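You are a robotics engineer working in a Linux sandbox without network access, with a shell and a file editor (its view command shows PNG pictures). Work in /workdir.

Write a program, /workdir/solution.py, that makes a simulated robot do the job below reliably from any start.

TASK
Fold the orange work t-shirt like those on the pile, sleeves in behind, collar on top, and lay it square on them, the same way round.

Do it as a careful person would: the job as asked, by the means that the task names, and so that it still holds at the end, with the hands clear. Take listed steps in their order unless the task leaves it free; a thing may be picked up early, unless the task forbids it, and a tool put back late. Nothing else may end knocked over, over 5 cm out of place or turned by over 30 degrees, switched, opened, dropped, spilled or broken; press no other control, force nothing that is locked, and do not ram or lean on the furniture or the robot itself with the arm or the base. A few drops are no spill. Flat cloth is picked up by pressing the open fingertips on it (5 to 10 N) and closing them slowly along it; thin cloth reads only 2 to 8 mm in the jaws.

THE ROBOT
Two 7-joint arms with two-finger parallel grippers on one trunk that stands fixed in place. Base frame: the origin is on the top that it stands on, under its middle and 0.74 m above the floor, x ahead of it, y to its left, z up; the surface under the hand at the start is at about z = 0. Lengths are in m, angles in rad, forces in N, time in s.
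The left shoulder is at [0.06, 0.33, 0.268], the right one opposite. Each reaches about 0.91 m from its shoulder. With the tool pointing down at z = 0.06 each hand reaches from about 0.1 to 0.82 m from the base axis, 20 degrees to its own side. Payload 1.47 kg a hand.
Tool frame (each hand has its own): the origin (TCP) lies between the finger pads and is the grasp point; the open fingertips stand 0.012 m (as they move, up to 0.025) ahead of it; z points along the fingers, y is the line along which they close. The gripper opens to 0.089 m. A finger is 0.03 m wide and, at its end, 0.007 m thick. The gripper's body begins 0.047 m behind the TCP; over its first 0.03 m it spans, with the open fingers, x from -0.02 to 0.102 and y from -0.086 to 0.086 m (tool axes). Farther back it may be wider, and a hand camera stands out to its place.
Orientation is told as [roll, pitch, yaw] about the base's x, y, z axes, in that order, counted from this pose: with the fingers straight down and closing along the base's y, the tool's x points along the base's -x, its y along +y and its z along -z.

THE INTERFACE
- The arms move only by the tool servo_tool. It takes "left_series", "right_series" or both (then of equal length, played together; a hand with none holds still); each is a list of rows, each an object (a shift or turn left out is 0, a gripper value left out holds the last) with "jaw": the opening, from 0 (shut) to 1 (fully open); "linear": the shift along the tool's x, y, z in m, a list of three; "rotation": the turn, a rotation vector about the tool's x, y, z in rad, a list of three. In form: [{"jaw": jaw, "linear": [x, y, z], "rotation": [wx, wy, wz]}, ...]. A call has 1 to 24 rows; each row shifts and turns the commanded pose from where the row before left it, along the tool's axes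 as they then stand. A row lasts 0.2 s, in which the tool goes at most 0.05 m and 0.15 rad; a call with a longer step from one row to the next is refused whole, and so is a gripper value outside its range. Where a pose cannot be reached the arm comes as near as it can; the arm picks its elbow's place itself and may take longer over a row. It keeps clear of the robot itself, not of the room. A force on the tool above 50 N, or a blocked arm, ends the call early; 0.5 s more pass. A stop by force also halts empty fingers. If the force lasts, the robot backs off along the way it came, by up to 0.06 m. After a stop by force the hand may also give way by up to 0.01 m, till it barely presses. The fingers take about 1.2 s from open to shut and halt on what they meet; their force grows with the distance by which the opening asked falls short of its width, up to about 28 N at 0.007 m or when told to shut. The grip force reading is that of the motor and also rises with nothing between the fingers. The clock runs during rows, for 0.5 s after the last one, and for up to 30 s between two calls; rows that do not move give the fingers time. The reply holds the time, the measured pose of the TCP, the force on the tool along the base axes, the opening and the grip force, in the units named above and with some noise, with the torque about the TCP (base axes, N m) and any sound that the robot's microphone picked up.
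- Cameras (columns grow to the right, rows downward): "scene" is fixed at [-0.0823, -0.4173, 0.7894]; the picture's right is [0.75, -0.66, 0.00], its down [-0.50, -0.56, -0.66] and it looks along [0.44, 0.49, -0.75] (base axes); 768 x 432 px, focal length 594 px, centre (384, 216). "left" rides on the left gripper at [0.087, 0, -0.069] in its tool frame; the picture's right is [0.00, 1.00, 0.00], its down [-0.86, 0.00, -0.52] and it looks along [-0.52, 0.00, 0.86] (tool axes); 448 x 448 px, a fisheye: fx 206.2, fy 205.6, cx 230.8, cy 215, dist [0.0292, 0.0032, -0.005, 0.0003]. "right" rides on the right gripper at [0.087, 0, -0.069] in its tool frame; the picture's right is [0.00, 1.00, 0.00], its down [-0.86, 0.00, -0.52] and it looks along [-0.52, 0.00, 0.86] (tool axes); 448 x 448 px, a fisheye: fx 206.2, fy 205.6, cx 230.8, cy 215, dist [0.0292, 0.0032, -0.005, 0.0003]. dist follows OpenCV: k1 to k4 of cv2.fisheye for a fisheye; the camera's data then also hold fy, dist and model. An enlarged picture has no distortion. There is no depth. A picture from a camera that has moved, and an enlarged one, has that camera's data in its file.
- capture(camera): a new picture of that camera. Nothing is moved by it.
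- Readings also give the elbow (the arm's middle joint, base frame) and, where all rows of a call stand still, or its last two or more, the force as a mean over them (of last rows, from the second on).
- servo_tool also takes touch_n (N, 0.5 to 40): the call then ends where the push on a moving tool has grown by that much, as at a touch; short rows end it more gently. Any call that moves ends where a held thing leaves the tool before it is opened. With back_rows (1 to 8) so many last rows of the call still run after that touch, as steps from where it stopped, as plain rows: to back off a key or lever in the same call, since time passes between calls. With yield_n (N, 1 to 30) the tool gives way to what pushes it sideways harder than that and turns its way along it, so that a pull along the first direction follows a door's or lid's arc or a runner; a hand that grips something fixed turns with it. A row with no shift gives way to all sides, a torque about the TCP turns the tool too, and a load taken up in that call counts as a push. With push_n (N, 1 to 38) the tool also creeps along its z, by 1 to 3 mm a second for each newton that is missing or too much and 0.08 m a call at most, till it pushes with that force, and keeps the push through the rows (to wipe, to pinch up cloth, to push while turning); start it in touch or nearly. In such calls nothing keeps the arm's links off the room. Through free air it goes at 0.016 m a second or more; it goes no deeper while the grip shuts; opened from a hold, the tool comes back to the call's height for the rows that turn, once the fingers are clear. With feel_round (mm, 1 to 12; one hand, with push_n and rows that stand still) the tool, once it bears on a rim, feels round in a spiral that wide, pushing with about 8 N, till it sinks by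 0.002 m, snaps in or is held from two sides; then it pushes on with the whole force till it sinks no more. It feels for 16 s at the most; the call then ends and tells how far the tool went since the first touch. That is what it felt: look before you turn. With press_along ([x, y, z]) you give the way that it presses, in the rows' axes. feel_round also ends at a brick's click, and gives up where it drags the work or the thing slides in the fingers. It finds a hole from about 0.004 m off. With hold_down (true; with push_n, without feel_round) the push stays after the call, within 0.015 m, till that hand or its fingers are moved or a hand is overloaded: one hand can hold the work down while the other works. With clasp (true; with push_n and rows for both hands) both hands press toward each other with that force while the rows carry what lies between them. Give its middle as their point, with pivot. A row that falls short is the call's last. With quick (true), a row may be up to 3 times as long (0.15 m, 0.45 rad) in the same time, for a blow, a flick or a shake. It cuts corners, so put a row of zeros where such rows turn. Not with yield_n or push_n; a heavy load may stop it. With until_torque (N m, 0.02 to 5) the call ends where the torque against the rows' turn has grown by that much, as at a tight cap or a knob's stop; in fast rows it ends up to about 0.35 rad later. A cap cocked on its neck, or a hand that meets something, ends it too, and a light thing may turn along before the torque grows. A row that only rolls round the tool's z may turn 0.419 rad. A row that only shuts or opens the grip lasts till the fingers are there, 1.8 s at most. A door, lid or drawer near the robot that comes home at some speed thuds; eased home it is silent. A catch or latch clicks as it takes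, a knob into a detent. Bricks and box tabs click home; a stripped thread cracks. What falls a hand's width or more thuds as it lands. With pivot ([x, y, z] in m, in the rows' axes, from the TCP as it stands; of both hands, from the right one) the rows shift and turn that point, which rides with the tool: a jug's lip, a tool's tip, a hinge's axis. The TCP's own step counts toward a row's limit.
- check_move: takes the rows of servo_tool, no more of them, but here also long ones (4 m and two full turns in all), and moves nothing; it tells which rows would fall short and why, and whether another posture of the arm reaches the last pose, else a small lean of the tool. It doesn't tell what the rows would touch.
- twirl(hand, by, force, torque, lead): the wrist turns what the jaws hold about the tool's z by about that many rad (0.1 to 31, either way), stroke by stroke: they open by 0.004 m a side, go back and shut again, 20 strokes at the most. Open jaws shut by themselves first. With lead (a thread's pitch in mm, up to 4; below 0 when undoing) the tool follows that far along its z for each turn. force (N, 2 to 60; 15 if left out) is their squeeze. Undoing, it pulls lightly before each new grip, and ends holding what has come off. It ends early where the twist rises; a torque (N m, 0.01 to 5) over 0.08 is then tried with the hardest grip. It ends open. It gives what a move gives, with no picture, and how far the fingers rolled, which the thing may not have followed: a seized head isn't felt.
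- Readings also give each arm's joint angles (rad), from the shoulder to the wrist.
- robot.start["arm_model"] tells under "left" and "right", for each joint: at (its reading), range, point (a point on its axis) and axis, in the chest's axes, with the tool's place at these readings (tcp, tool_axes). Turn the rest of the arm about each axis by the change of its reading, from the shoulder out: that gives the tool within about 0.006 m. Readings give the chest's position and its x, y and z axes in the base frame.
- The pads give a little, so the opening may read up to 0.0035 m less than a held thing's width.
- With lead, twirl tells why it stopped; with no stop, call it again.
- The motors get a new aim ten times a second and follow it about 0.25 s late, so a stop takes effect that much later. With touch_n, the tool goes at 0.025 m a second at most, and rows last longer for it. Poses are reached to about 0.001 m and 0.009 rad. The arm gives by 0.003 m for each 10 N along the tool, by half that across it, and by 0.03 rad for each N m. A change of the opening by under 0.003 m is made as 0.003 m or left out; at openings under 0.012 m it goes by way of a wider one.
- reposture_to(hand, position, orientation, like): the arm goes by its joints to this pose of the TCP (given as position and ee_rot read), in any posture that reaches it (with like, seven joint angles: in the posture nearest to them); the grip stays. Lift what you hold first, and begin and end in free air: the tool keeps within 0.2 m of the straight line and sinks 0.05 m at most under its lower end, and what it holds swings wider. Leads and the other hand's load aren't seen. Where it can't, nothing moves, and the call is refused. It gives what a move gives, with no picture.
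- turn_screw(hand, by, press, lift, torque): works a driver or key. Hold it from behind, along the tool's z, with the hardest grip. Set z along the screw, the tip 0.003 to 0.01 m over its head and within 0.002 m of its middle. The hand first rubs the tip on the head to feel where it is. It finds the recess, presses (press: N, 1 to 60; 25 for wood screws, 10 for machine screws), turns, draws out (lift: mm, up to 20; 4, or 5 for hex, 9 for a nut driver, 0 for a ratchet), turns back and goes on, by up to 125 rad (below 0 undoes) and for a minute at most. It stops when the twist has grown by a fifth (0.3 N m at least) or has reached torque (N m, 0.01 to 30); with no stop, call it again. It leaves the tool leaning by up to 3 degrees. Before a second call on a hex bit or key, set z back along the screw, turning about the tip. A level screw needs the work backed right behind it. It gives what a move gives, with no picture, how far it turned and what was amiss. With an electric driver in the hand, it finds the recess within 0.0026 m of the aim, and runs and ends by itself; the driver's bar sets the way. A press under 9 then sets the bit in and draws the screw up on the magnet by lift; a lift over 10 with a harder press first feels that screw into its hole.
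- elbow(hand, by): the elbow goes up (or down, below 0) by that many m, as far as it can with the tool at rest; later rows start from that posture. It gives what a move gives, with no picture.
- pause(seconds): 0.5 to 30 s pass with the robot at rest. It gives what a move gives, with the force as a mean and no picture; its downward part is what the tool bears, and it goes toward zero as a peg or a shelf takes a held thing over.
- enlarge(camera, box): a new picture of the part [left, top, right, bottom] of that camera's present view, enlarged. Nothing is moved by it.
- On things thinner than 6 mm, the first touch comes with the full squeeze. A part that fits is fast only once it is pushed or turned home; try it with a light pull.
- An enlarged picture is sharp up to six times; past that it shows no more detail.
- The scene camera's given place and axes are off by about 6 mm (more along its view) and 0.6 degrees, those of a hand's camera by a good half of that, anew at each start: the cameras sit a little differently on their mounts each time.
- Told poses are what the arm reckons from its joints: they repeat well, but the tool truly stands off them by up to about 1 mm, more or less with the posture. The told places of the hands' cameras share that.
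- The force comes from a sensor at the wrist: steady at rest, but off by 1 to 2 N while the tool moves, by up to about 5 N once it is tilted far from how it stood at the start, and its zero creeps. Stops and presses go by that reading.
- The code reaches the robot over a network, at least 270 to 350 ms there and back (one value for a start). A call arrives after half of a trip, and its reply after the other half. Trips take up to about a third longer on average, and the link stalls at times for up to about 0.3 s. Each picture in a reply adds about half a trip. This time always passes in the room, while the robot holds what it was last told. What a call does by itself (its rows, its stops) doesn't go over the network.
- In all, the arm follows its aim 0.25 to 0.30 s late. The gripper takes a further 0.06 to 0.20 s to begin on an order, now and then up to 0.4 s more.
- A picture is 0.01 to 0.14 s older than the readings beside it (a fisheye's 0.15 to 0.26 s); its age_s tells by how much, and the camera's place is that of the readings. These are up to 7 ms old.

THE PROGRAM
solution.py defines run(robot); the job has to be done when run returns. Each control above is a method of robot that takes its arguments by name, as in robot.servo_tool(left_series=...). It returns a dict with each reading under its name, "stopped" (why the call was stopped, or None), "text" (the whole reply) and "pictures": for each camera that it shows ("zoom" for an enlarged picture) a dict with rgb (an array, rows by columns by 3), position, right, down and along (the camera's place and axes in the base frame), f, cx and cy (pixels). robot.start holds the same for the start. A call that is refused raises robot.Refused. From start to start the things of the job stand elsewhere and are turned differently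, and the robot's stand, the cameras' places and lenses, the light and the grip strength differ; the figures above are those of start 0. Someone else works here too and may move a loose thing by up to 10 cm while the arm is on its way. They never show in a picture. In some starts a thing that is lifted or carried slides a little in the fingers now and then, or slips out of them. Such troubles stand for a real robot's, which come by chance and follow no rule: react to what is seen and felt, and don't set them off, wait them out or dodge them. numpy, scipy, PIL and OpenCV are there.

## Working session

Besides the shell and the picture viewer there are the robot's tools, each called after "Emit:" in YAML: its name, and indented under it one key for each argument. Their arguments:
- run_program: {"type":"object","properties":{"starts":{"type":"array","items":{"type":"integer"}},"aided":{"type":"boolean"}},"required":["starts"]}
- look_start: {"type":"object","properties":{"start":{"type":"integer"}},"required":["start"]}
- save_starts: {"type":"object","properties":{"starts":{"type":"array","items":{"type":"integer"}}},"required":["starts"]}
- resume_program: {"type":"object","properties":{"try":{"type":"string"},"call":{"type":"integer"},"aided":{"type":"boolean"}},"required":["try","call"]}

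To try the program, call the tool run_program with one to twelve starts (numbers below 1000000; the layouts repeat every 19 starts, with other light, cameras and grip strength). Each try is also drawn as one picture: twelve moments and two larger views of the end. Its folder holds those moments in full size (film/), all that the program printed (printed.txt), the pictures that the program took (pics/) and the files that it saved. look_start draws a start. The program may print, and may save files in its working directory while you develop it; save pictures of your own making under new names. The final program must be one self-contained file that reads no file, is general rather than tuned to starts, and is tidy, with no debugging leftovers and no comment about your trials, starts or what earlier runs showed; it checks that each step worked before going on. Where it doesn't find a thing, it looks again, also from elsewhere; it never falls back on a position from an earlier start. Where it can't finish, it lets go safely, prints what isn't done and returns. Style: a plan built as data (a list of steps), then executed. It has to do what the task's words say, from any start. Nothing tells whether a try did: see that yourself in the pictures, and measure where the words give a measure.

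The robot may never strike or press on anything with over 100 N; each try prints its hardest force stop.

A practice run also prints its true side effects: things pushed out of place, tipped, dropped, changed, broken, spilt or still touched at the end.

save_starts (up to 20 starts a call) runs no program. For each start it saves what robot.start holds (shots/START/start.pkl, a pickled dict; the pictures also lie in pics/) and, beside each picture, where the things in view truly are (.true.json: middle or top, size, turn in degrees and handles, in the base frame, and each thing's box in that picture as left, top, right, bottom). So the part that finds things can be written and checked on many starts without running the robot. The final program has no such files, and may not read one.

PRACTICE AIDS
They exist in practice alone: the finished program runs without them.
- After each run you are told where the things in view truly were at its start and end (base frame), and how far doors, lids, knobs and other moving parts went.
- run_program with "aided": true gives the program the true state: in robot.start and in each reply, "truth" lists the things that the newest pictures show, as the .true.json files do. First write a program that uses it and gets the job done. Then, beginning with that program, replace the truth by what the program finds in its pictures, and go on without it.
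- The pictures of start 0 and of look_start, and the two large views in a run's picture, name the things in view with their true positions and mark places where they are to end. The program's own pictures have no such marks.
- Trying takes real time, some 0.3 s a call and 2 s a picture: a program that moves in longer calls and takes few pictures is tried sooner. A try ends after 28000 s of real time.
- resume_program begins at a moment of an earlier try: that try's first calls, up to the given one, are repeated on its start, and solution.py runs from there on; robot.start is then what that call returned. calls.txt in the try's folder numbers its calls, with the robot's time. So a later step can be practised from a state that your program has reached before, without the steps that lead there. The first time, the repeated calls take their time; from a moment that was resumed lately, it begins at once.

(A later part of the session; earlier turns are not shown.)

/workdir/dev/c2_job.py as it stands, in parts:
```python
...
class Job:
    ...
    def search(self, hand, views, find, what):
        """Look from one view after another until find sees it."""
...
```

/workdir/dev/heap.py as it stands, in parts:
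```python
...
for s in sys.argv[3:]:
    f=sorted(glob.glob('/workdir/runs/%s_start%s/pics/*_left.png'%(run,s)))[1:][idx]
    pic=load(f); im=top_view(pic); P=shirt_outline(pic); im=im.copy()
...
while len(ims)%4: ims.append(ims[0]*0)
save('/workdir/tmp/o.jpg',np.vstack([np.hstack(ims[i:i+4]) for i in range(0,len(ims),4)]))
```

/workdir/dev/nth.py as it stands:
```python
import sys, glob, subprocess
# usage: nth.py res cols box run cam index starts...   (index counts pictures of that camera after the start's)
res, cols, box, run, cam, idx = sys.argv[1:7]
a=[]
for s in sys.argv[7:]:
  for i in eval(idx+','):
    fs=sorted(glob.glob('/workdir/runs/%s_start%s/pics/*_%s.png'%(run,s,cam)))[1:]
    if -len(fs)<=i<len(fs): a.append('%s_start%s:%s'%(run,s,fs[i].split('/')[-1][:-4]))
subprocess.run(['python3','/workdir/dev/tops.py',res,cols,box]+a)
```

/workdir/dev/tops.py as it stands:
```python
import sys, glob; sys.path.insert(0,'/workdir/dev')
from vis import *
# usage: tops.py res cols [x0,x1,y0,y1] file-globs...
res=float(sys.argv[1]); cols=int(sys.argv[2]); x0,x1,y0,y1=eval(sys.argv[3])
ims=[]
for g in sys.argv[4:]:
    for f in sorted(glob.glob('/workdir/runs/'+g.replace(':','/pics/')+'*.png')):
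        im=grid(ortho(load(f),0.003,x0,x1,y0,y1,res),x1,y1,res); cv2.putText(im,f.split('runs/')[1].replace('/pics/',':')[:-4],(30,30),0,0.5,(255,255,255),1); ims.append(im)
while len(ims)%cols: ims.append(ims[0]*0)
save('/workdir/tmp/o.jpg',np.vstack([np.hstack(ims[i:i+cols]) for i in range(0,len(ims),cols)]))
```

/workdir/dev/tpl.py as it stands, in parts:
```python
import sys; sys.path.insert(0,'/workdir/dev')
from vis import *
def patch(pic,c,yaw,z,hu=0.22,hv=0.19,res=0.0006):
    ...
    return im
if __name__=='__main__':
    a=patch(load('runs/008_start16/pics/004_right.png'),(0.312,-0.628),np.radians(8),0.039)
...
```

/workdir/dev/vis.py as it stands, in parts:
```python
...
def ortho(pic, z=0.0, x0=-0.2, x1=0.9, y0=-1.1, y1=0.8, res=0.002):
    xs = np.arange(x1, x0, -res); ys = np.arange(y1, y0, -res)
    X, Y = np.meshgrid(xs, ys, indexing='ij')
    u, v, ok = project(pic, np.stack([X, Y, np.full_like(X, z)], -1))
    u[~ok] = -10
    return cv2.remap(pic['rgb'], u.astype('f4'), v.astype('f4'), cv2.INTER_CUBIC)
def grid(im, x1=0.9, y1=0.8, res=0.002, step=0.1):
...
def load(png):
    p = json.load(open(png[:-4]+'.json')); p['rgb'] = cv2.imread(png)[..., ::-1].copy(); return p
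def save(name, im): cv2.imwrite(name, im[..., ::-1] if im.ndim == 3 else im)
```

```bash
cd /workdir; for s in 7 18 3 1 6 0 9; do echo "--- $s"; grep -n "STOPPED" -B9 -A3 runs/015_start$s/log.txt | cut -c1-260; done
```

```text
--- 7
72-SEEN see_pile [0.234, -0.591] 8.0 deg box [-0.169, -0.136] [0.175, 0.135]
73-== see_stripe:387/see_pile:390 t=91.5 real 1474 
74-    r [0.3153, -0.5922, 0.4389] F [-0.2, 0.2, -0.6] M [-0.03, -0.03, 0.01] w 0.0888 0.0 q [-0.24, -0.34, -0.42, 1.74, -0.14, 1.72, -0.66]
75-PIC right 3 see_stripe:387/see_pile:390 | [([0.229, -0.594, 0.029], 8.0), ([0.231, -0.582, 0.009], 5.0)] | [([[0.509, 0.525, 0.002], [0.485, 0.258, 0.008], [0.483, 0.177, 0.009], [0.333, 0.466, 0.005]], [0.55, 0.275, 0.002], 0.038)]
76-SEEN see_pile [0.234, -0.591] 8.1 deg box [-0.169, -0.136] [0.174, 0.136]
77-== shove:453/fetch_pile:537 t=98.3 real 1481 
78-    r [0.0159, -0.6068, 0.069] F [0.0, 0.0, -0.4] M [0.0, -0.01, 0.01] w 0.0888 0.1 q [-1.22, -0.38, -0.59, 2.89, -0.38, 0.61, 1.54]
79-== shove:454/fetch_pile:537 t=101.9 real 1485 
80-    r [0.0154, -0.6068, 0.0211] F [-0.5, 0.2, -0.3] M [-0.04, -0.07, 0.02] w 0.0888 0.1 q [-1.13, -0.14, -0.67, 2.92, -0.27, 0.35, 1.46]
81:== shove:455/fetch_pile:537 t=104.8 real 1490 STOPPED stopped in row 10 (right hand): the force on the tool passed its limit at 50 N (the readings are from after the stop); the commanded pose is now the measured one
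82-    r [0.1516, -0.5712, 0.0288] F [-1.8, 0.6, 2.7] M [-0.02, -0.08, 0.02] w 0.0896 0.5 q [-0.95, -0.24, -0.32, 2.99, -0.18, 0.39, 2.04]
--- 18
74-    r [0.2879, -0.5936, 0.4394] F [-0.2, 0.1, -0.1] M [-0.01, -0.03, 0.0] w 0.0888 0.1 q [-0.33, -0.4, -0.37, 1.78, -0.14, 1.73, -0.7]
75-PIC right 3 see_stripe:387/see_pile:390 | [([0.204, -0.596, 0.029], -2.0), ([0.21, -0.596, 0.009], -5.0)] | [([[0.502, 0.466, 0.005], [0.453, 0.184, 0.006], [0.505, 0.184, 0.007], [0.347, 0.45, 0.007]], [0.566, 0.292, 0.002], 0.051)]
76-SEEN see_pile [0.206, -0.593] -2.1 deg box [-0.17, -0.135] [0.176, 0.137]
77-== shove:453/fetch_pile:537 t=92.4 real 1449 
78-    r [0.2983, -0.5905, 0.2926] F [-0.1, 0.2, 0.1] M [-0.03, -0.02, 0.02] w 0.0888 0.1 q [-0.68, -0.43, -0.12, 2.26, -0.05, 1.31, 1.06]
79-== shove:453/fetch_pile:537 t=95.7 real 1452 
80-    r [-0.0138, -0.5871, 0.0704] F [0.1, 0.1, 0.0] M [0.0, 0.01, 0.02] w 0.0888 0.1 q [-1.39, -0.44, -0.55, 2.93, -0.38, 0.63, 1.6]
81-== shove:454/fetch_pile:537 t=98.5 real 1455 
82-    r [-0.013, -0.5877, 0.0223] F [-0.2, 0.0, 0.2] M [0.0, -0.03, 0.02] w 0.0888 0.0 q [-1.32, -0.19, -0.62, 2.96, -0.32, 0.36, 1.55]
83:== shove:455/fetch_pile:537 t=101.4 real 1460 STOPPED stopped in row 11 (right hand): the force on the tool passed its limit at 50 N (the readings are from after the stop); the commanded pose is now the measured one
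84-    r [0.1439, -0.5978, 0.0251] F [-3.0, -0.4, 3.2] M [0.02, -0.04, 0.01] w 0.0897 1.3 q [-1.0, -0.14, -0.3, 2.91, -0.09, 0.38, 1.94]
--- 3
74-    r [0.2893, -0.5834, 0.4384] F [0.0, 0.1, 0.2] M [-0.02, 0.0, 0.0] w 0.0888 0.2 q [-0.25, -0.44, -0.41, 1.81, -0.17, 1.74, -0.65]
75-PIC right 3 see_stripe:387/see_pile:390 | [([0.208, -0.585, 0.029], -5.0), ([0.213, -0.588, 0.009], -7.0)] | [([[0.498, 0.508, 0.002], [0.499, 0.096, 0.002], [0.363, 0.135, 0.018], [0.33, 0.45, 0.015]], [0.559, 0.283, 0.002], 0.039)]
76-SEEN see_pile [0.209, -0.583] -4.5 deg box [-0.17, -0.135] [0.176, 0.138]
77-== shove:453/fetch_pile:537 t=93.1 real 1302 
78-    r [0.2989, -0.5766, 0.292] F [-0.5, -0.2, 0.0] M [0.02, -0.07, 0.0] w 0.0888 0.0 q [-0.64, -0.46, -0.14, 2.3, -0.06, 1.31, 1.12]
79-== shove:453/fetch_pile:537 t=96.3 real 1305 
80-    r [-0.0098, -0.5734, 0.0695] F [-0.1, 0.1, 0.0] M [-0.01, -0.03, 0.0] w 0.0888 0.1 q [-1.4, -0.5, -0.56, 2.97, -0.43, 0.65, 1.66]
81-== shove:454/fetch_pile:537 t=99.1 real 1308 
82-    r [-0.01, -0.574, 0.0213] F [-0.1, 0.1, 0.2] M [-0.02, -0.02, 0.01] w 0.0888 0.0 q [-1.34, -0.24, -0.63, 3.0, -0.39, 0.37, 1.63]
83:== shove:455/fetch_pile:537 t=101.4 real 1312 STOPPED stopped in row 8 (right hand): the force on the tool passed its limit at 50 N (the readings are from after the stop); the commanded pose is now the measured one
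84-    r [0.0849, -0.5882, 0.0244] F [-2.2, 0.9, 3.8] M [0.06, -0.05, -0.02] w 0.0897 0.8 q [-1.11, -0.21, -0.44, 2.97, -0.23, 0.39, 1.86]
--- 1
136-== see_stripe:387/fold_onto_pile:578 t=162.8 real 1900 
137-    r [0.448, -0.16, 0.4414] F [0.3, 0.1, -0.2] M [-0.01, 0.03, -0.01] w 0.0888 0.0 q [0.94, -0.13, -0.47, 1.55, -0.06, 1.71, 0.46]
138-PIC right 8 see_stripe:387/fold_onto_pile:578 | [([0.388, -0.162, 0.029], 5.0), ([0.391, -0.157, 0.009], 5.0)] | [([[0.491, -0.145, 0.05], [0.5, -0.301, 0.06], [0.407, -0.101, 0.057], [0.443, -0.221, 0.041]], [0.562, -0.114, 0.041], 0.082)]
139-== shove:453/return_pile:591 t=167.0 real 1906 
140-    r [0.3796, 0.0156, 0.0724] F [0.1, 0.1, -0.4] M [-0.03, 0.02, -0.01] w 0.0888 0.0 q [1.16, 0.26, -0.33, 2.23, 0.13, 0.67, -0.92]
141-== shove:454/return_pile:591 t=169.8 real 1909 
142-    r [0.3796, 0.0157, 0.0235] F [0.5, 0.2, 0.0] M [-0.03, 0.08, 0.0] w 0.0888 0.0 q [1.12, 0.37, -0.28, 2.24, 0.19, 0.55, -0.97]
143-== shove:455/return_pile:591 t=174.0 real 1983 
144-    r [0.401, -0.2798, 0.028] F [1.1, 5.8, 9.3] M [0.0, 0.19, -0.03] w 0.0912 4.0 q [0.78, 0.04, -0.62, 2.71, 0.07, 0.39, -1.19]
145:== shove:455/return_pile:591 t=177.0 real 2027 STOPPED stopped in row 11 (right hand): the force on the tool passed its limit at 50 N (the readings are from after the stop); the commanded pose is now the measured one
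146-    r [0.3357, -0.4606, 0.0264] F [-1.0, -0.3, 4.7] M [-0.06, 0.18, 0.03] w 0.0912 0.7 q [0.42, -0.11, -0.92, 2.84, -0.23, 0.38, -1.67]
--- 6
134-== see_stripe:387/fold_onto_pile:578 t=169.9 real 1892 
135-    r [0.4491, -0.163, 0.4417] F [-0.1, -0.1, 0.2] M [0.02, -0.02, -0.01] w 0.0889 0.0 q [1.82, 0.64, -2.04, 1.51, 0.6, 1.9, -0.1]
136-PIC right 8 see_stripe:387/fold_onto_pile:578 | [([0.394, -0.161, 0.029], 4.0), ([0.384, -0.157, 0.009], 5.0)] | [([[0.254, -0.248, 0.04], [0.258, -0.078, 0.056], [0.497, -0.187, 0.041], [0.423, -0.248, 0.047]], [0.559, -0.111, 0.041], 0.088)]
137-== shove:453/return_pile:591 t=174.6 real 1898 
138-    r [0.3761, 0.014, 0.0717] F [-0.1, 0.6, 0.2] M [-0.08, -0.01, 0.0] w 0.0889 0.1 q [2.04, 0.72, -1.29, 2.18, 0.9, 0.95, -1.44]
139-== shove:454/return_pile:591 t=177.4 real 1901 
140-    r [0.3771, 0.0132, 0.0236] F [0.0, 0.2, 0.1] M [-0.04, -0.01, 0.0] w 0.0889 0.0 q [1.94, 0.79, -1.14, 2.18, 1.01, 0.87, -1.5]
141-== shove:455/return_pile:591 t=181.3 real 1963 
142-    r [0.3796, -0.2593, 0.0283] F [2.0, 7.9, 14.1] M [-0.15, 0.1, -0.04] w 0.0911 4.5 q [1.88, 0.61, -1.51, 2.68, 1.06, 0.73, -1.83]
143:== shove:455/return_pile:591 t=184.0 real 2008 STOPPED stopped in row 10 (right hand): the force on the tool passed its limit at 50 N (the readings are from after the stop); the commanded pose is now the measured one
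144-    r [0.3106, -0.4063, 0.0265] F [0.0, 0.7, 3.6] M [-0.06, -0.03, 0.03] w 0.0907 0.3 q [1.77, 0.51, -1.82, 2.91, 0.98, 0.61, -2.44]
--- 0
138-PIC right 8 see_stripe:387/fold_onto_pile:578 | [([0.386, -0.162, 0.029], 6.0), ([0.391, -0.157, 0.009], 5.0)] | [([[0.498, -0.16, 0.041], [0.547, -0.25, 0.046], [0.325, -0.27, 0.048], [0.451, -0.207, 0.04]], [0.569, -0.127, 0.039], 0.079)]
139-== shove:453/return_pile:591 t=170.5 real 1674 
140-    r [0.3793, 0.0181, 0.0711] F [0.2, -0.2, 0.5] M [0.04, 0.02, 0.0] w 0.0887 0.0 q [2.01, 0.71, -1.26, 2.16, 0.88, 0.94, -1.47]
141-== shove:454/return_pile:591 t=173.3 real 1676 
142-    r [0.3793, 0.0191, 0.0225] F [-0.1, 0.0, 0.1] M [0.02, -0.01, 0.0] w 0.0887 0.1 q [1.9, 0.77, -1.11, 2.16, 0.98, 0.85, -1.52]
143-== shove:455/return_pile:591 t=177.1 real 1736 
144-    r [0.4207, -0.2386, 0.0284] F [1.6, 6.9, 13.4] M [-0.12, -0.03, 0.01] w 0.0908 3.4 q [1.7, 0.66, -1.36, 2.52, 1.04, 0.77, -1.77]
145-== shove:455/return_pile:591 t=180.7 real 1809 
146-    r [0.3532, -0.4253, 0.0247] F [-2.0, -5.9, 8.5] M [0.05, 0.07, 0.03] w 0.0915 1.5 q [1.43, 0.53, -1.56, 2.75, 1.01, 0.64, -2.32]
147:== shove:457/return_pile:591 t=182.1 real 1824 STOPPED stopped in row 3 (right hand): the held thing left the tool; the commanded pose is now the measured one
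148-    r [0.3539, -0.4214, 0.1023] F [0.0, 0.0, 0.6] M [0.02, -0.01, -0.01] w 0.0887 0.0 q [1.74, 0.74, -1.99, 2.73, 0.85, 0.97, -2.24]
--- 9
20-PIC left 2 pinch:402/_p:658 | [] | [([[0.289, 0.16, 0.002], [0.167, -0.284, 0.002], [0.54, -0.186, 0.194], [0.279, -0.077, 0.053]], [0.527, -0.086, 0.126], 0.328)]
21-== pinch:408/_p:658 t=27.6 real 535 
22-    l [0.1712, -0.1655, 0.0272] F [-0.7, 1.4, 5.0] M [0.04, 0.09, 0.0] w 0.0405 0.5 q [0.88, 0.49, 0.47, 2.08, -0.36, 0.64, 1.68]
23-== pinch:415/_p:658 t=31.7 real 616 
24-    l [0.1712, -0.1647, 0.0534] F [0.2, 0.2, -0.2] M [0.02, 0.0, -0.01] w 0.0039 28.1 q [0.87, 0.43, 0.5, 2.08, -0.32, 0.7, 1.66]
25-PINCH {'left': ([0.172, -0.165], 'fix -0.002', None)}
26-== spread_out:490/<module>:74 t=36.6 real 749 
27-    l [0.3587, 0.4202, 0.5715] F [0.2, -0.3, -0.4] M [-0.04, 0.04, 0.04] w 0.0036 28.0 q [0.56, -0.3, -0.56, 1.23, -0.2, 2.14, -1.66]
28-    r [0.3605, -0.166, 0.6539] F [-0.2, 0.5, -1.2] M [-0.02, 0.03, 0.05] w 0.0039 27.7 q [-0.55, -0.44, 0.48, 1.18, 0.47, 1.91, 1.76]
29:== spread_out:492/<module>:74 t=39.5 real 797 STOPPED stopped in row 11 (left hand): the force on the tool passed its limit at 50 N (the readings are from after the stop); the commanded pose is now the measured one
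30-    l [0.5962, 0.4202, 0.4051] F [-4.4, -0.2, -0.4] M [-0.03, -0.21, 0.07] w 0.0036 28.0 q [0.42, 0.34, -0.79, 1.2, 0.24, 1.66, -1.88]
31-    r [0.5977, -0.1664, 0.4838] F [0.2, 0.7, -2.0] M [-0.01, 0.0, 0.03] w 0.0039 27.7 q [-0.48, 0.26, 0.99, 1.18, -0.26, 1.52, 2.01]
```

View /workdir/runs/015_start7/film.png

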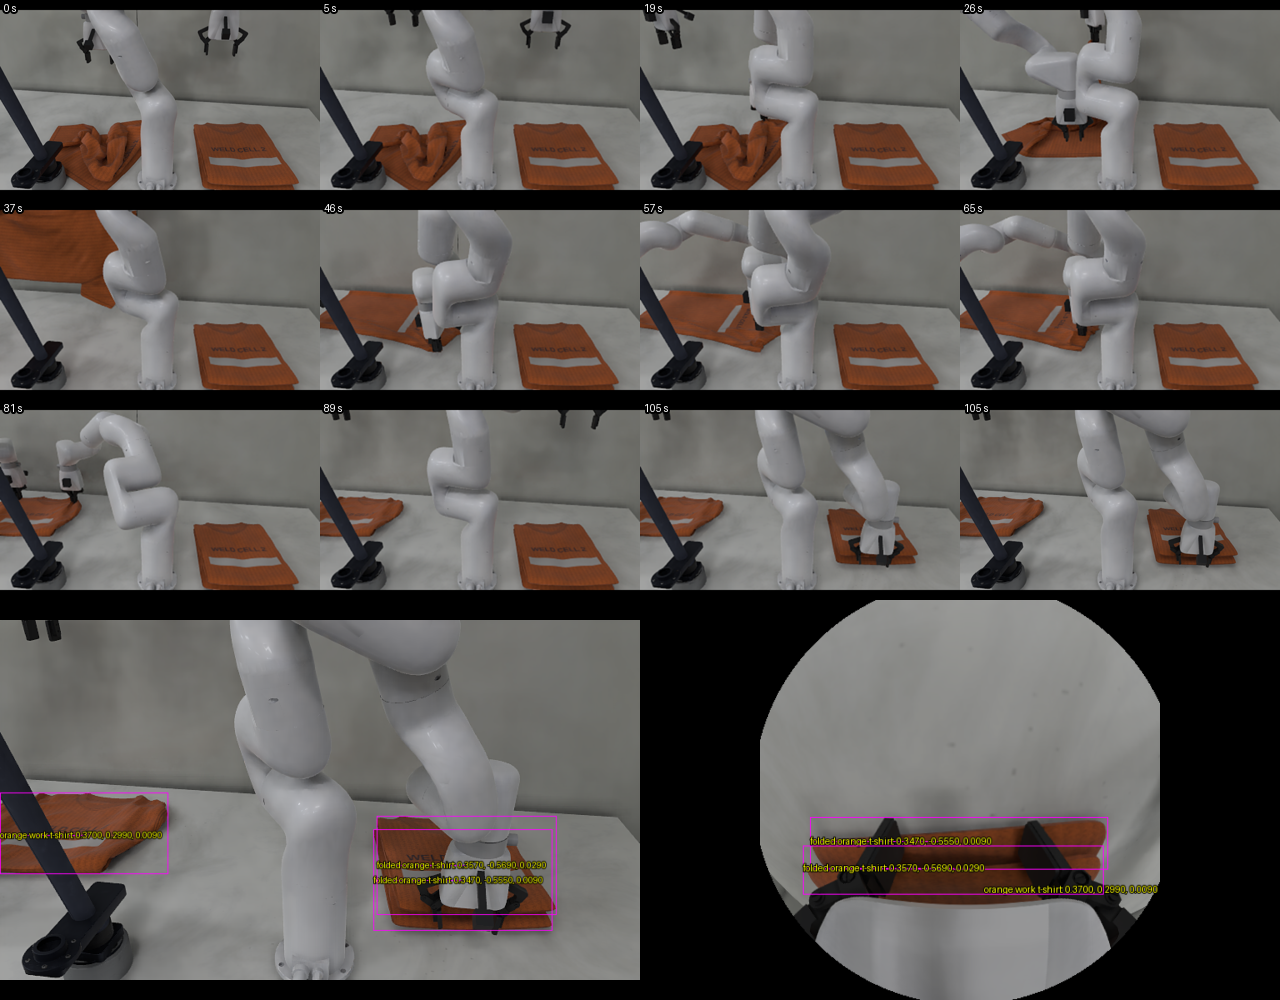

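```bash
cd /workdir && cat > dev/sel.py <<'E'
import sys, glob, re; sys.path.insert(0,'/workdir/dev')
from vis import *
from tpl import patch
def pics(run,s):
    d='/workdir/runs/%s_start%s/'%(run,s); out=[]
    fs={c:sorted(glob.glob(d+'pics/*_%s.png'%c))[1:] for c in ('left','right','scene')}
    for l in open(d+'log.txt'):
        if l.startswith('PIC'):
            h,p,t=l.split('|'); _,c,n,w=h.split()
            if int(n)<len(fs[c]): out.append(dict(cam=c,file=fs[c][int(n)],where=w,pile=eval(p),shirt=eval(t)))
    return out
def sheet(ims,cols):
    H=max(i.shape[0] for i in ims); W=max(i.shape[1] for i in ims)
    ims=[np.pad(i,((0,H-i.shape[0]),(0,W-i.shape[1]),(0,0))) for i in ims]
    while len(ims)%cols: ims.append(ims[0]*0)
    save('/workdir/tmp/o.jpg',np.vstack([np.hstack(ims[i:i+cols]) for i in range(0,len(ims),cols)]))
def bright(im): return np.clip(255*(im/max(np.percentile(im,97),120)*0.9)**0.9,0,255).astype('u1')
if __name__=='__main__':
    # sel.py mode run cols cam pattern index starts...   mode: raw | pile | top:x0,x1,y0,y1,res
    mode,run,cols,cam,pat,idx=sys.argv[1:7]; ims=[]
    for s in sys.argv[7:]:
        P=[p for p in pics(run,s) if p['cam'] in cam.split(',') and re.search(pat,p['where'])]
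        for i in eval(idx+','):
            if not -len(P)<=i<len(P): continue
            p=P[i]; pic=load(p['file'])
            if mode=='raw': im=pic['rgb']
            elif mode=='pile':
                if not p['pile']: continue
                c,a=max(p['pile'],key=lambda t:t[0][2]); im=patch(pic,c,np.radians(a),0.05,0.26,0.21,0.0011)
            else:
                x0,x1,y0,y1,res=eval(mode[4:]); im=grid(ortho(pic,0.005,x0,x1,y0,y1,res),x1,y1,res)
            im=np.ascontiguousarray(bright(im))
            cv2.putText(im,'%s:%s'%(s,p['file'].split('/')[-1][:-4]),(30,30),0,0.6,(255,255,255),2); ims.append(im)
    sheet(ims,int(cols))
E
cat dev/tpl.py | head -30; grep PIC runs/015_start16/log.txt | cut -c1-60; python3 dev/sel.py top:0.15,0.65,0.0,0.58,0.0012 015 4 left see_shirt 1 16 7 18 1 2 6 15 14 3 12 0
```

```text
import sys; sys.path.insert(0,'/workdir/dev')
from vis import *
def patch(pic,c,yaw,z,hu=0.22,hv=0.19,res=0.0006):
    u=np.arange(hu,-hu,-res); v=np.arange(hv,-hv,-res); U,V=np.meshgrid(u,v,indexing='ij')
    X=c[0]+U*np.cos(yaw)-V*np.sin(yaw); Y=c[1]+U*np.sin(yaw)+V*np.cos(yaw)
    a,b,ok=project(pic,np.stack([X,Y,X*0+z],-1)); a[~ok]=-10
    im=cv2.remap(pic['rgb'],a.astype('f4'),b.astype('f4'),cv2.INTER_CUBIC)
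    im=(255*(im/235.)**0.8).clip(0,255).astype('u1')
    for uu in np.arange(-0.5,0.51,0.05):
        for vv in np.arange(-0.2,0.21,0.05):
            cv2.drawMarker(im,(int((hv-vv)/res),int((hu-uu)/res)),(0,255,255),0,5)
    p=lambda uu,vv:(int((hv-vv)/res),int((hu-uu)/res))
    cv2.rectangle(im,p(0.186,0.143),p(-0.186,-0.143),(0,0,255),1)
    return im
if __name__=='__main__':
    a=patch(load('runs/008_start16/pics/004_right.png'),(0.312,-0.628),np.radians(8),0.039)
    b=patch(load('runs/005_start17/pics/004_right.png'),(0.27,-0.658),np.radians(23),0.039)
    c=patch(load('runs/009_start16/pics/032_right.png'),(0.42,-0.05),np.radians(-90),0.005)
    save('tmp/o.jpg',np.hstack([a,b,c]))
PIC left 0 spread_out:468/<module>:74 | [([0.312, -0.628, 0.
PIC right 0 pinch:402/_p:658 | [] | [([[0.438, 0.095, 0.002]
PIC left 1 spread_out:476/<module>:74 | [] | [([[0.39, 0.165
PIC left 2 pinch:402/_p:658 | [] | [([[0.39, 0.165, 0.002], 
PIC left 3 see_shirt:380/g:651 | [([0.312, -0.628, 0.029], 8
PIC left 4 pinch:402/_p:658 | [] | [([[0.619, 0.443, 0.002],
PIC right 1 pinch:402/_p:658 | [] | [([[0.619, 0.443, 0.002]
PIC left 5 see_shirt:380/g:651 | [] | [([[0.478, 0.561, 0.00
PIC right 2 see_stripe:387/see_pile:390 | [([0.312, -0.628, 
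PIC right 3 see_stripe:387/see_pile:390 | [([0.312, -0.628, 
PIC right 4 see_stripe:387/see_pile:390 | [([0.368, -0.619, 
PIC right 5 see_stripe:387/see_pile:390 | [([0.381, -0.162, 
PIC left 6 see_shirt:380/g:651 | [([0.381, -0.162, 0.029], 6
PIC right 6 pinch:402/_p:658 | [([0.381, -0.162, 0.029], 6.0
PIC left 7 _peek:662/fold_onto_pile:563 | [([0.381, -0.162, 
PIC right 7 _peek:662/fold_onto_pile:563 | [([0.381, -0.162,
PIC scene 0 _peek:662/fold_onto_pile:574 | [] | [([[0.499, -
PIC right 8 see_stripe:387/fold_onto_pile:578 | [([0.381, -0
PIC right 9 see_stripe:387/see_pile:390 | [([0.32, -0.622, 0
```

View /workdir/tmp/o.jpg

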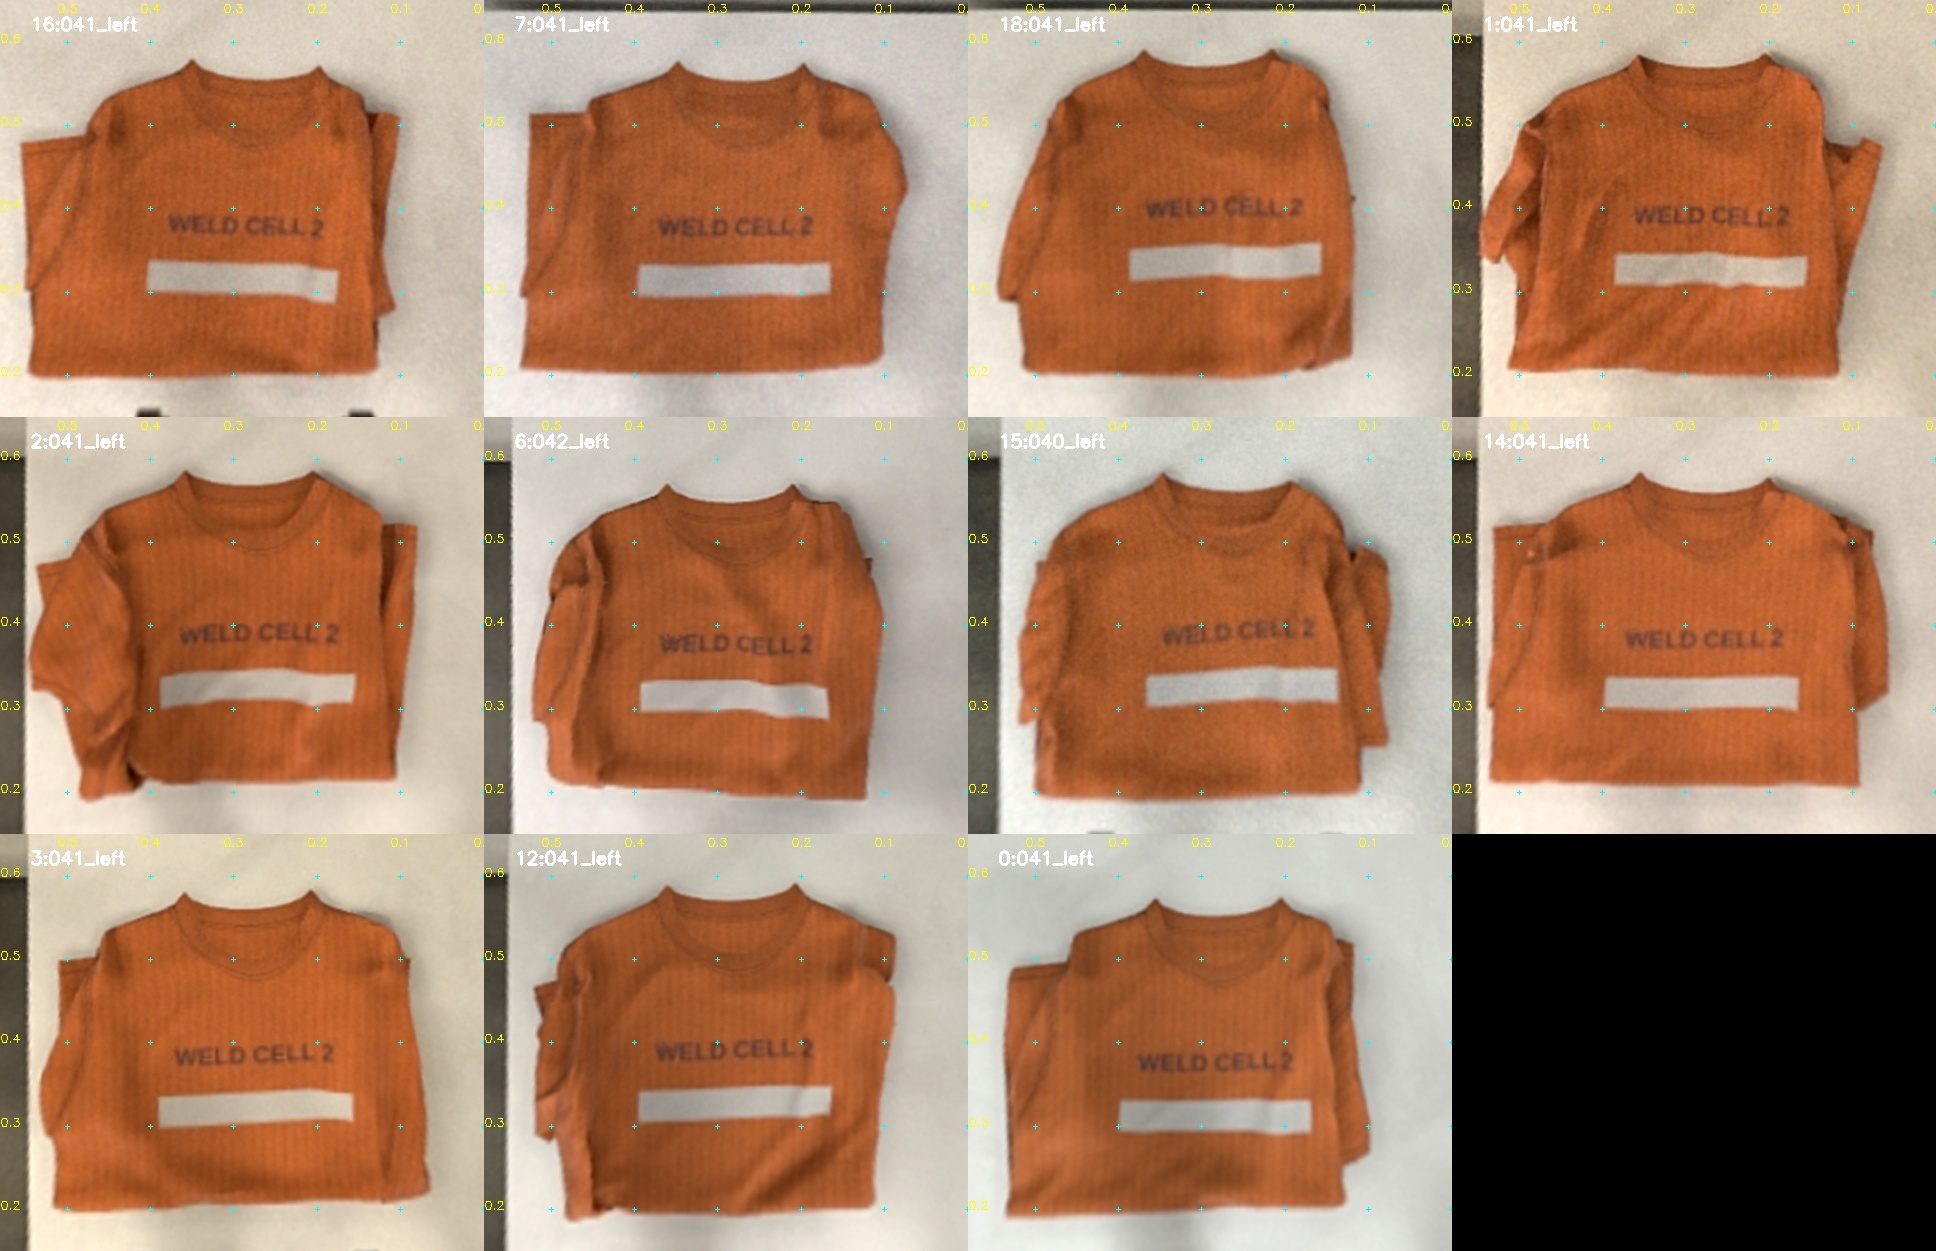

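```bash
cd /workdir && python3 dev/sel.py pile 015 4 right fold_onto_pile -1 16 1 2 6 14 12 0; cp tmp/o.jpg tmp/o1.jpg; python3 dev/sel.py raw 015 4 left _peek 0 16 1 2 6 14 12 0; for s in 16 1 2 6 14 12 0 15; do grep -B4 PINCH runs/015_start$s/log.txt | tail -5 | cut -c1-200; done
```

```text
    r [0.2205, 0.154, 0.0302] F [-1.5, 1.8, 9.5] M [0.26, -0.09, 0.03] w 0.0413 2.3 q [1.24, 0.43, 0.01, 2.1, -0.01, 0.59, 1.3]
== pinch:415/_p:658 t=141.2 real 1618 
    l [0.49, 0.1418, 0.0507] F [-0.6, -0.3, -0.3] M [0.07, -0.01, 0.0] w 0.0052 17.8 q [0.42, 0.31, 0.02, 2.2, -0.16, 0.68, 0.52]
    r [0.2193, 0.1489, 0.0519] F [0.4, -0.1, -0.1] M [0.07, -0.04, 0.01] w 0.0044 27.8 q [1.24, 0.38, 0.01, 2.1, -0.01, 0.67, 1.3]
PINCH {'left': ([0.488, 0.13], 'fix 0.000', [0.178, -0.15]), 'right': ([0.22, 0.15], 'fix -0.009', [-0.09, -0.143])}
    r [0.2153, 0.1353, 0.0302] F [-0.8, 1.2, 7.8] M [0.22, 0.03, 0.02] w 0.0413 1.4 q [1.23, 0.38, 0.02, 2.18, -0.02, 0.56, 1.28]
== pinch:415/_p:658 t=138.6 real 1540 
    l [0.4668, 0.1294, 0.0555] F [-0.1, 0.8, -0.1] M [-0.07, 0.05, -0.01] w 0.0076 22.7 q [0.6, 0.28, -0.08, 2.22, -0.2, 0.74, 0.65]
    r [0.2153, 0.1308, 0.0544] F [0.4, 0.4, -0.2] M [-0.05, 0.02, -0.01] w 0.0044 28.1 q [1.23, 0.32, 0.02, 2.18, -0.02, 0.64, 1.29]
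PINCH {'left': ([0.466, 0.119], 'fix 0.000', [0.141, -0.15]), 'right': ([0.215, 0.131], 'fix -0.011', [-0.11, -0.143])}
    r [0.237, 0.1325, 0.0296] F [-1.0, 2.1, 9.6] M [0.13, 0.08, 0.01] w 0.0413 2.4 q [0.96, 0.41, 0.25, 2.16, -0.18, 0.58, 1.33]
== pinch:415/_p:658 t=147.1 real 1516 
    l [0.495, 0.1296, 0.0555] F [-0.4, 0.6, -0.2] M [-0.04, 0.02, 0.02] w 0.0059 15.0 q [0.18, 0.37, 0.32, 2.11, -0.38, 0.8, 0.78]
    r [0.2364, 0.1278, 0.053] F [0.7, 0.9, -0.6] M [-0.12, -0.01, 0.0] w 0.0039 27.0 q [0.95, 0.35, 0.26, 2.16, -0.16, 0.65, 1.31]
PINCH {'left': ([0.495, 0.119], 'fix 0.000', [0.165, -0.155]), 'right': ([0.233, 0.129], 'fix -0.009', [-0.096, -0.143])}
    r [0.2076, 0.143, 0.0303] F [-0.9, 1.7, 8.2] M [0.16, -0.02, 0.02] w 0.0407 1.5 q [2.29, 0.78, -1.09, 2.09, 0.96, 0.87, 0.66]
== pinch:415/_p:658 t=143.7 real 1608 
    l [0.4714, 0.1329, 0.0552] F [0.3, -0.1, 0.3] M [0.0, 0.05, 0.02] w 0.0058 4.4 q [0.43, 0.29, 0.08, 2.21, -0.27, 0.75, 0.68]
    r [0.2066, 0.1395, 0.0552] F [0.5, 0.6, 0.0] M [-0.05, 0.02, 0.01] w 0.0047 27.4 q [2.33, 0.73, -1.15, 2.09, 0.89, 0.92, 0.7]
PINCH {'left': ([0.469, 0.124], 'fix 0.000', [0.159, -0.15]), 'right': ([0.208, 0.141], 'fix -0.012', [-0.103, -0.143])}
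    r [0.2311, 0.1399, 0.0292] F [-1.1, -2.1, 12.2] M [-0.15, 0.06, -0.03] w 0.0406 3.9 q [1.28, 0.41, -0.05, 2.13, 0.04, 0.59, 1.19]
== pinch:415/_p:658 t=146.5 real 1492 
    l [0.494, 0.1462, 0.0494] F [-0.2, 0.1, 0.0] M [-0.01, 0.04, -0.01] w 0.0048 10.0 q [0.62, 0.34, -0.23, 2.16, 0.16, 0.72, -1.29]
    r [0.2301, 0.1376, 0.0548] F [-0.1, 0.4, 0.0] M [-0.02, -0.08, 0.0] w 0.0051 27.9 q [1.28, 0.35, -0.06, 2.13, 0.03, 0.65, 1.2]
PINCH {'left': ([0.528, 0.147], 'fix 0.000', [0.206, -0.135]), 'right': ([0.228, 0.137], 'fix -0.008', [-0.095, -0.143])}
    r [0.2181, 0.1366, 0.0301] F [-1.3, 1.3, 8.2] M [0.2, -0.04, 0.03] w 0.0407 2.3 q [1.48, 0.4, -0.23, 2.17, 0.18, 0.58, 1.08]
== pinch:415/_p:658 t=147.5 real 1600 
    l [0.4641, 0.1531, 0.0525] F [0.0, 0.4, -0.2] M [-0.02, 0.01, 0.02] w 0.0097 16.1 q [0.58, 0.28, -0.15, 2.22, 0.0, 0.78, -1.89]
    r [0.2185, 0.1321, 0.0543] F [-0.3, 0.2, -0.2] M [0.03, -0.06, 0.0] w 0.0061 18.3 q [1.48, 0.34, -0.25, 2.17, 0.14, 0.65, 1.1]
PINCH {'left': ([0.486, 0.131], 'fix 0.000', [0.151, -0.155]), 'right': ([0.218, 0.133], 'fix -0.010', [-0.117, -0.143])}
    r [0.2372, 0.1426, 0.0305] F [-1.3, 2.6, 11.2] M [0.33, -0.06, 0.04] w 0.0422 3.0 q [2.24, 0.85, -1.12, 2.05, 1.0, 0.92, 0.55]
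== pinch:415/_p:658 t=141.9 real 1430 
    l [0.4927, 0.1453, 0.0527] F [-0.6, 0.3, 0.0] M [-0.04, -0.05, -0.01] w 0.0051 27.9 q [0.21, 0.35, 0.24, 2.13, -0.24, 0.79, 1.05]
    r [0.2365, 0.1382, 0.0559] F [0.2, 0.2, 0.2] M [0.08, -0.02, -0.01] w 0.0024 27.4 q [2.28, 0.8, -1.18, 2.05, 0.93, 0.97, 0.59]
PINCH {'left': ([0.499, 0.129], 'fix 0.000', [0.186, -0.152]), 'right': ([0.237, 0.139], 'fix 0.007', [-0.077, -0.143])}
    r [0.2641, 0.109, 0.029] F [-0.3, 0.9, 7.3] M [0.19, 0.07, 0.03] w 0.0406 1.3 q [1.3, 0.38, -0.16, 2.2, 0.12, 0.56, 1.01]
== pinch:415/_p:658 t=137.5 real 1494 
    l [0.5631, 0.1207, 0.0548] F [-0.5, -0.2, -0.4] M [0.03, -0.06, -0.01] w 0.0 19.3 q [0.43, 0.51, -0.01, 1.87, -0.11, 0.81, 0.53]
    r [0.2641, 0.1046, 0.0533] F [0.5, 0.3, -0.4] M [-0.02, 0.06, 0.02] w 0.0061 13.2 q [1.3, 0.31, -0.17, 2.2, 0.09, 0.63, 1.03]
PINCH {'left': ([0.564, 0.109], 'fix 0.000', [0.229, -0.15]), 'right': ([0.265, 0.105], 'fix -0.015', [-0.07, -0.143])}
```

View /workdir/tmp/o1.jpg

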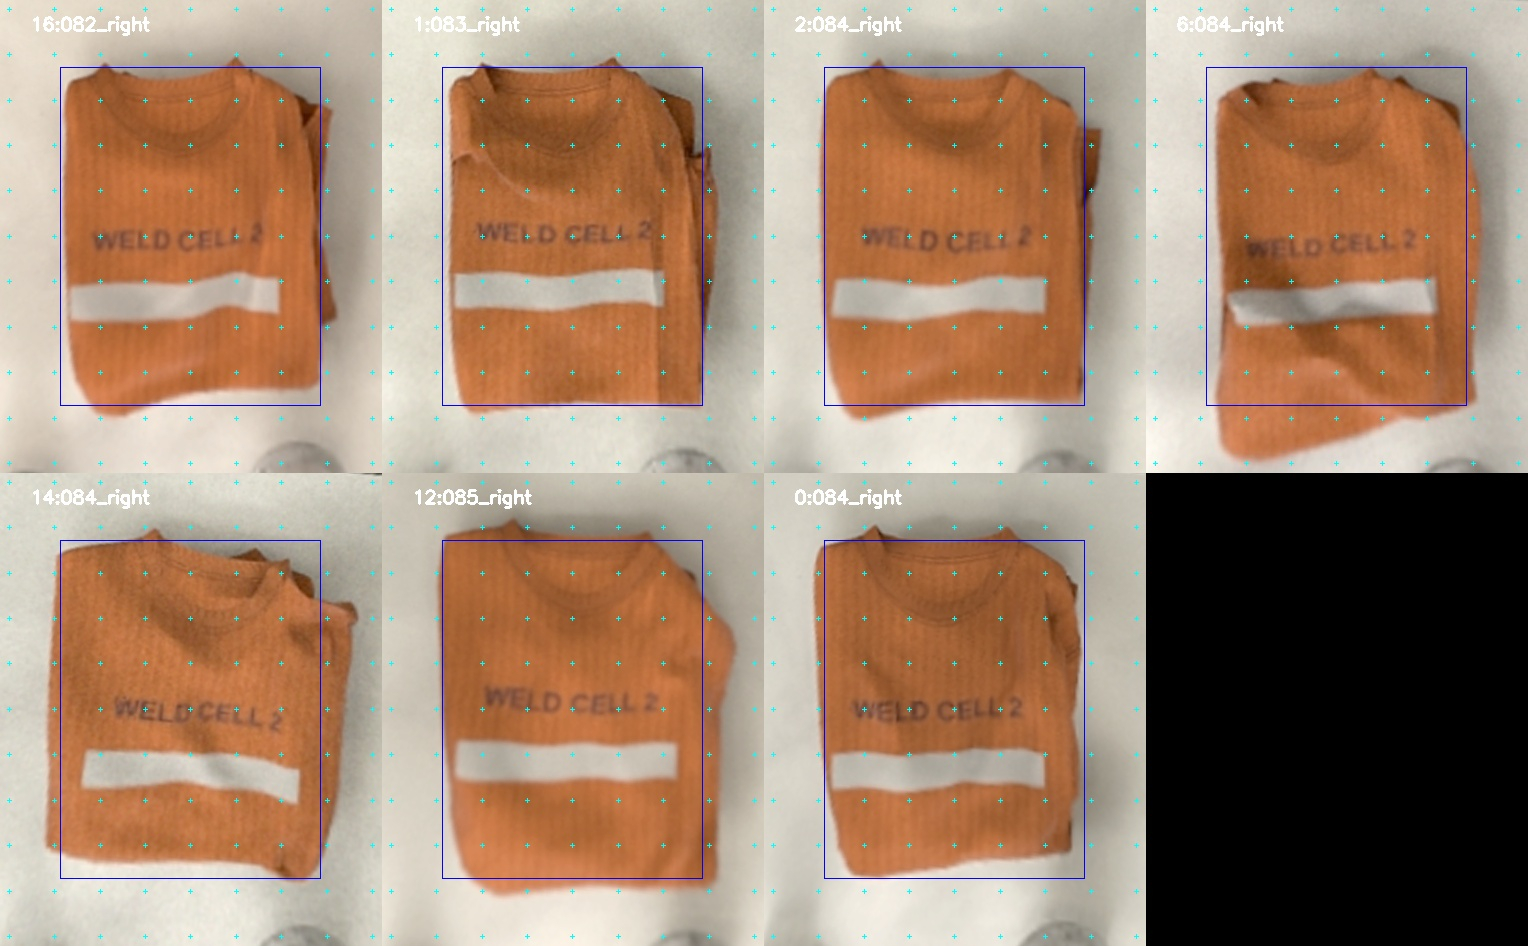

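View /workdir/tmp/o.jpg

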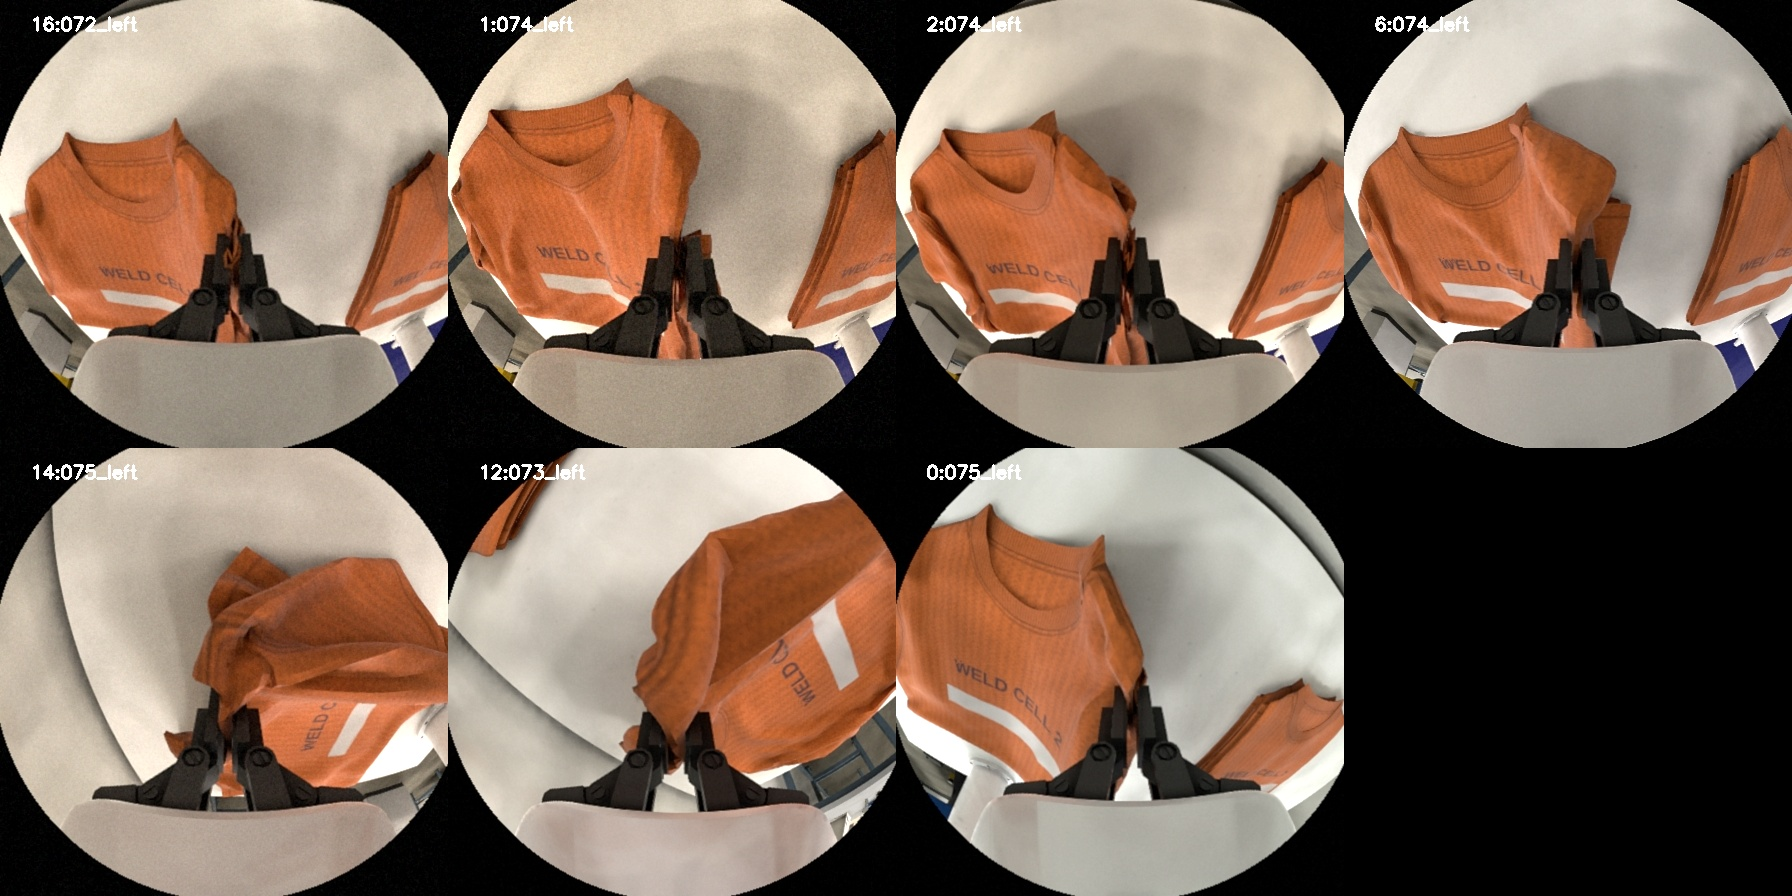

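```bash
cd /workdir && for s in 0 3 4 5 8 10 11 12 13 14 16 17; do echo $s $(sed -n 2p runs/014_start$s/printed.txt) $(grep "^hem" runs/014_start$s/printed.txt); done; python3 dev/nth.py 0.0012 4 0.15,0.65,0.0,0.58 014 left 5 0 3 4 5 8 10 11 12 13 14 16 17
```

```text
0 0.15 0.135 1 0.165 0.025
3 0.15 0.135 0 0.15 0.035
4 0.15 0.125 1 0.18 0.025
5 0.17 0.145 1 0.15 0.015
8 0.185 0.125 2 0.165 0.015
10 0.185 0.125 1 0.18 0.025
11 0.17 0.135 1 0.165 0.025
12 0.15 0.125 2 0.165 0.015
13 0.17 0.135 2 0.165 0.035
14 0.185 0.135 0 0.15 0.035
16 0.185 0.135 1 0.165 0.025
17 0.17 0.125 1 0.18 0.035
```

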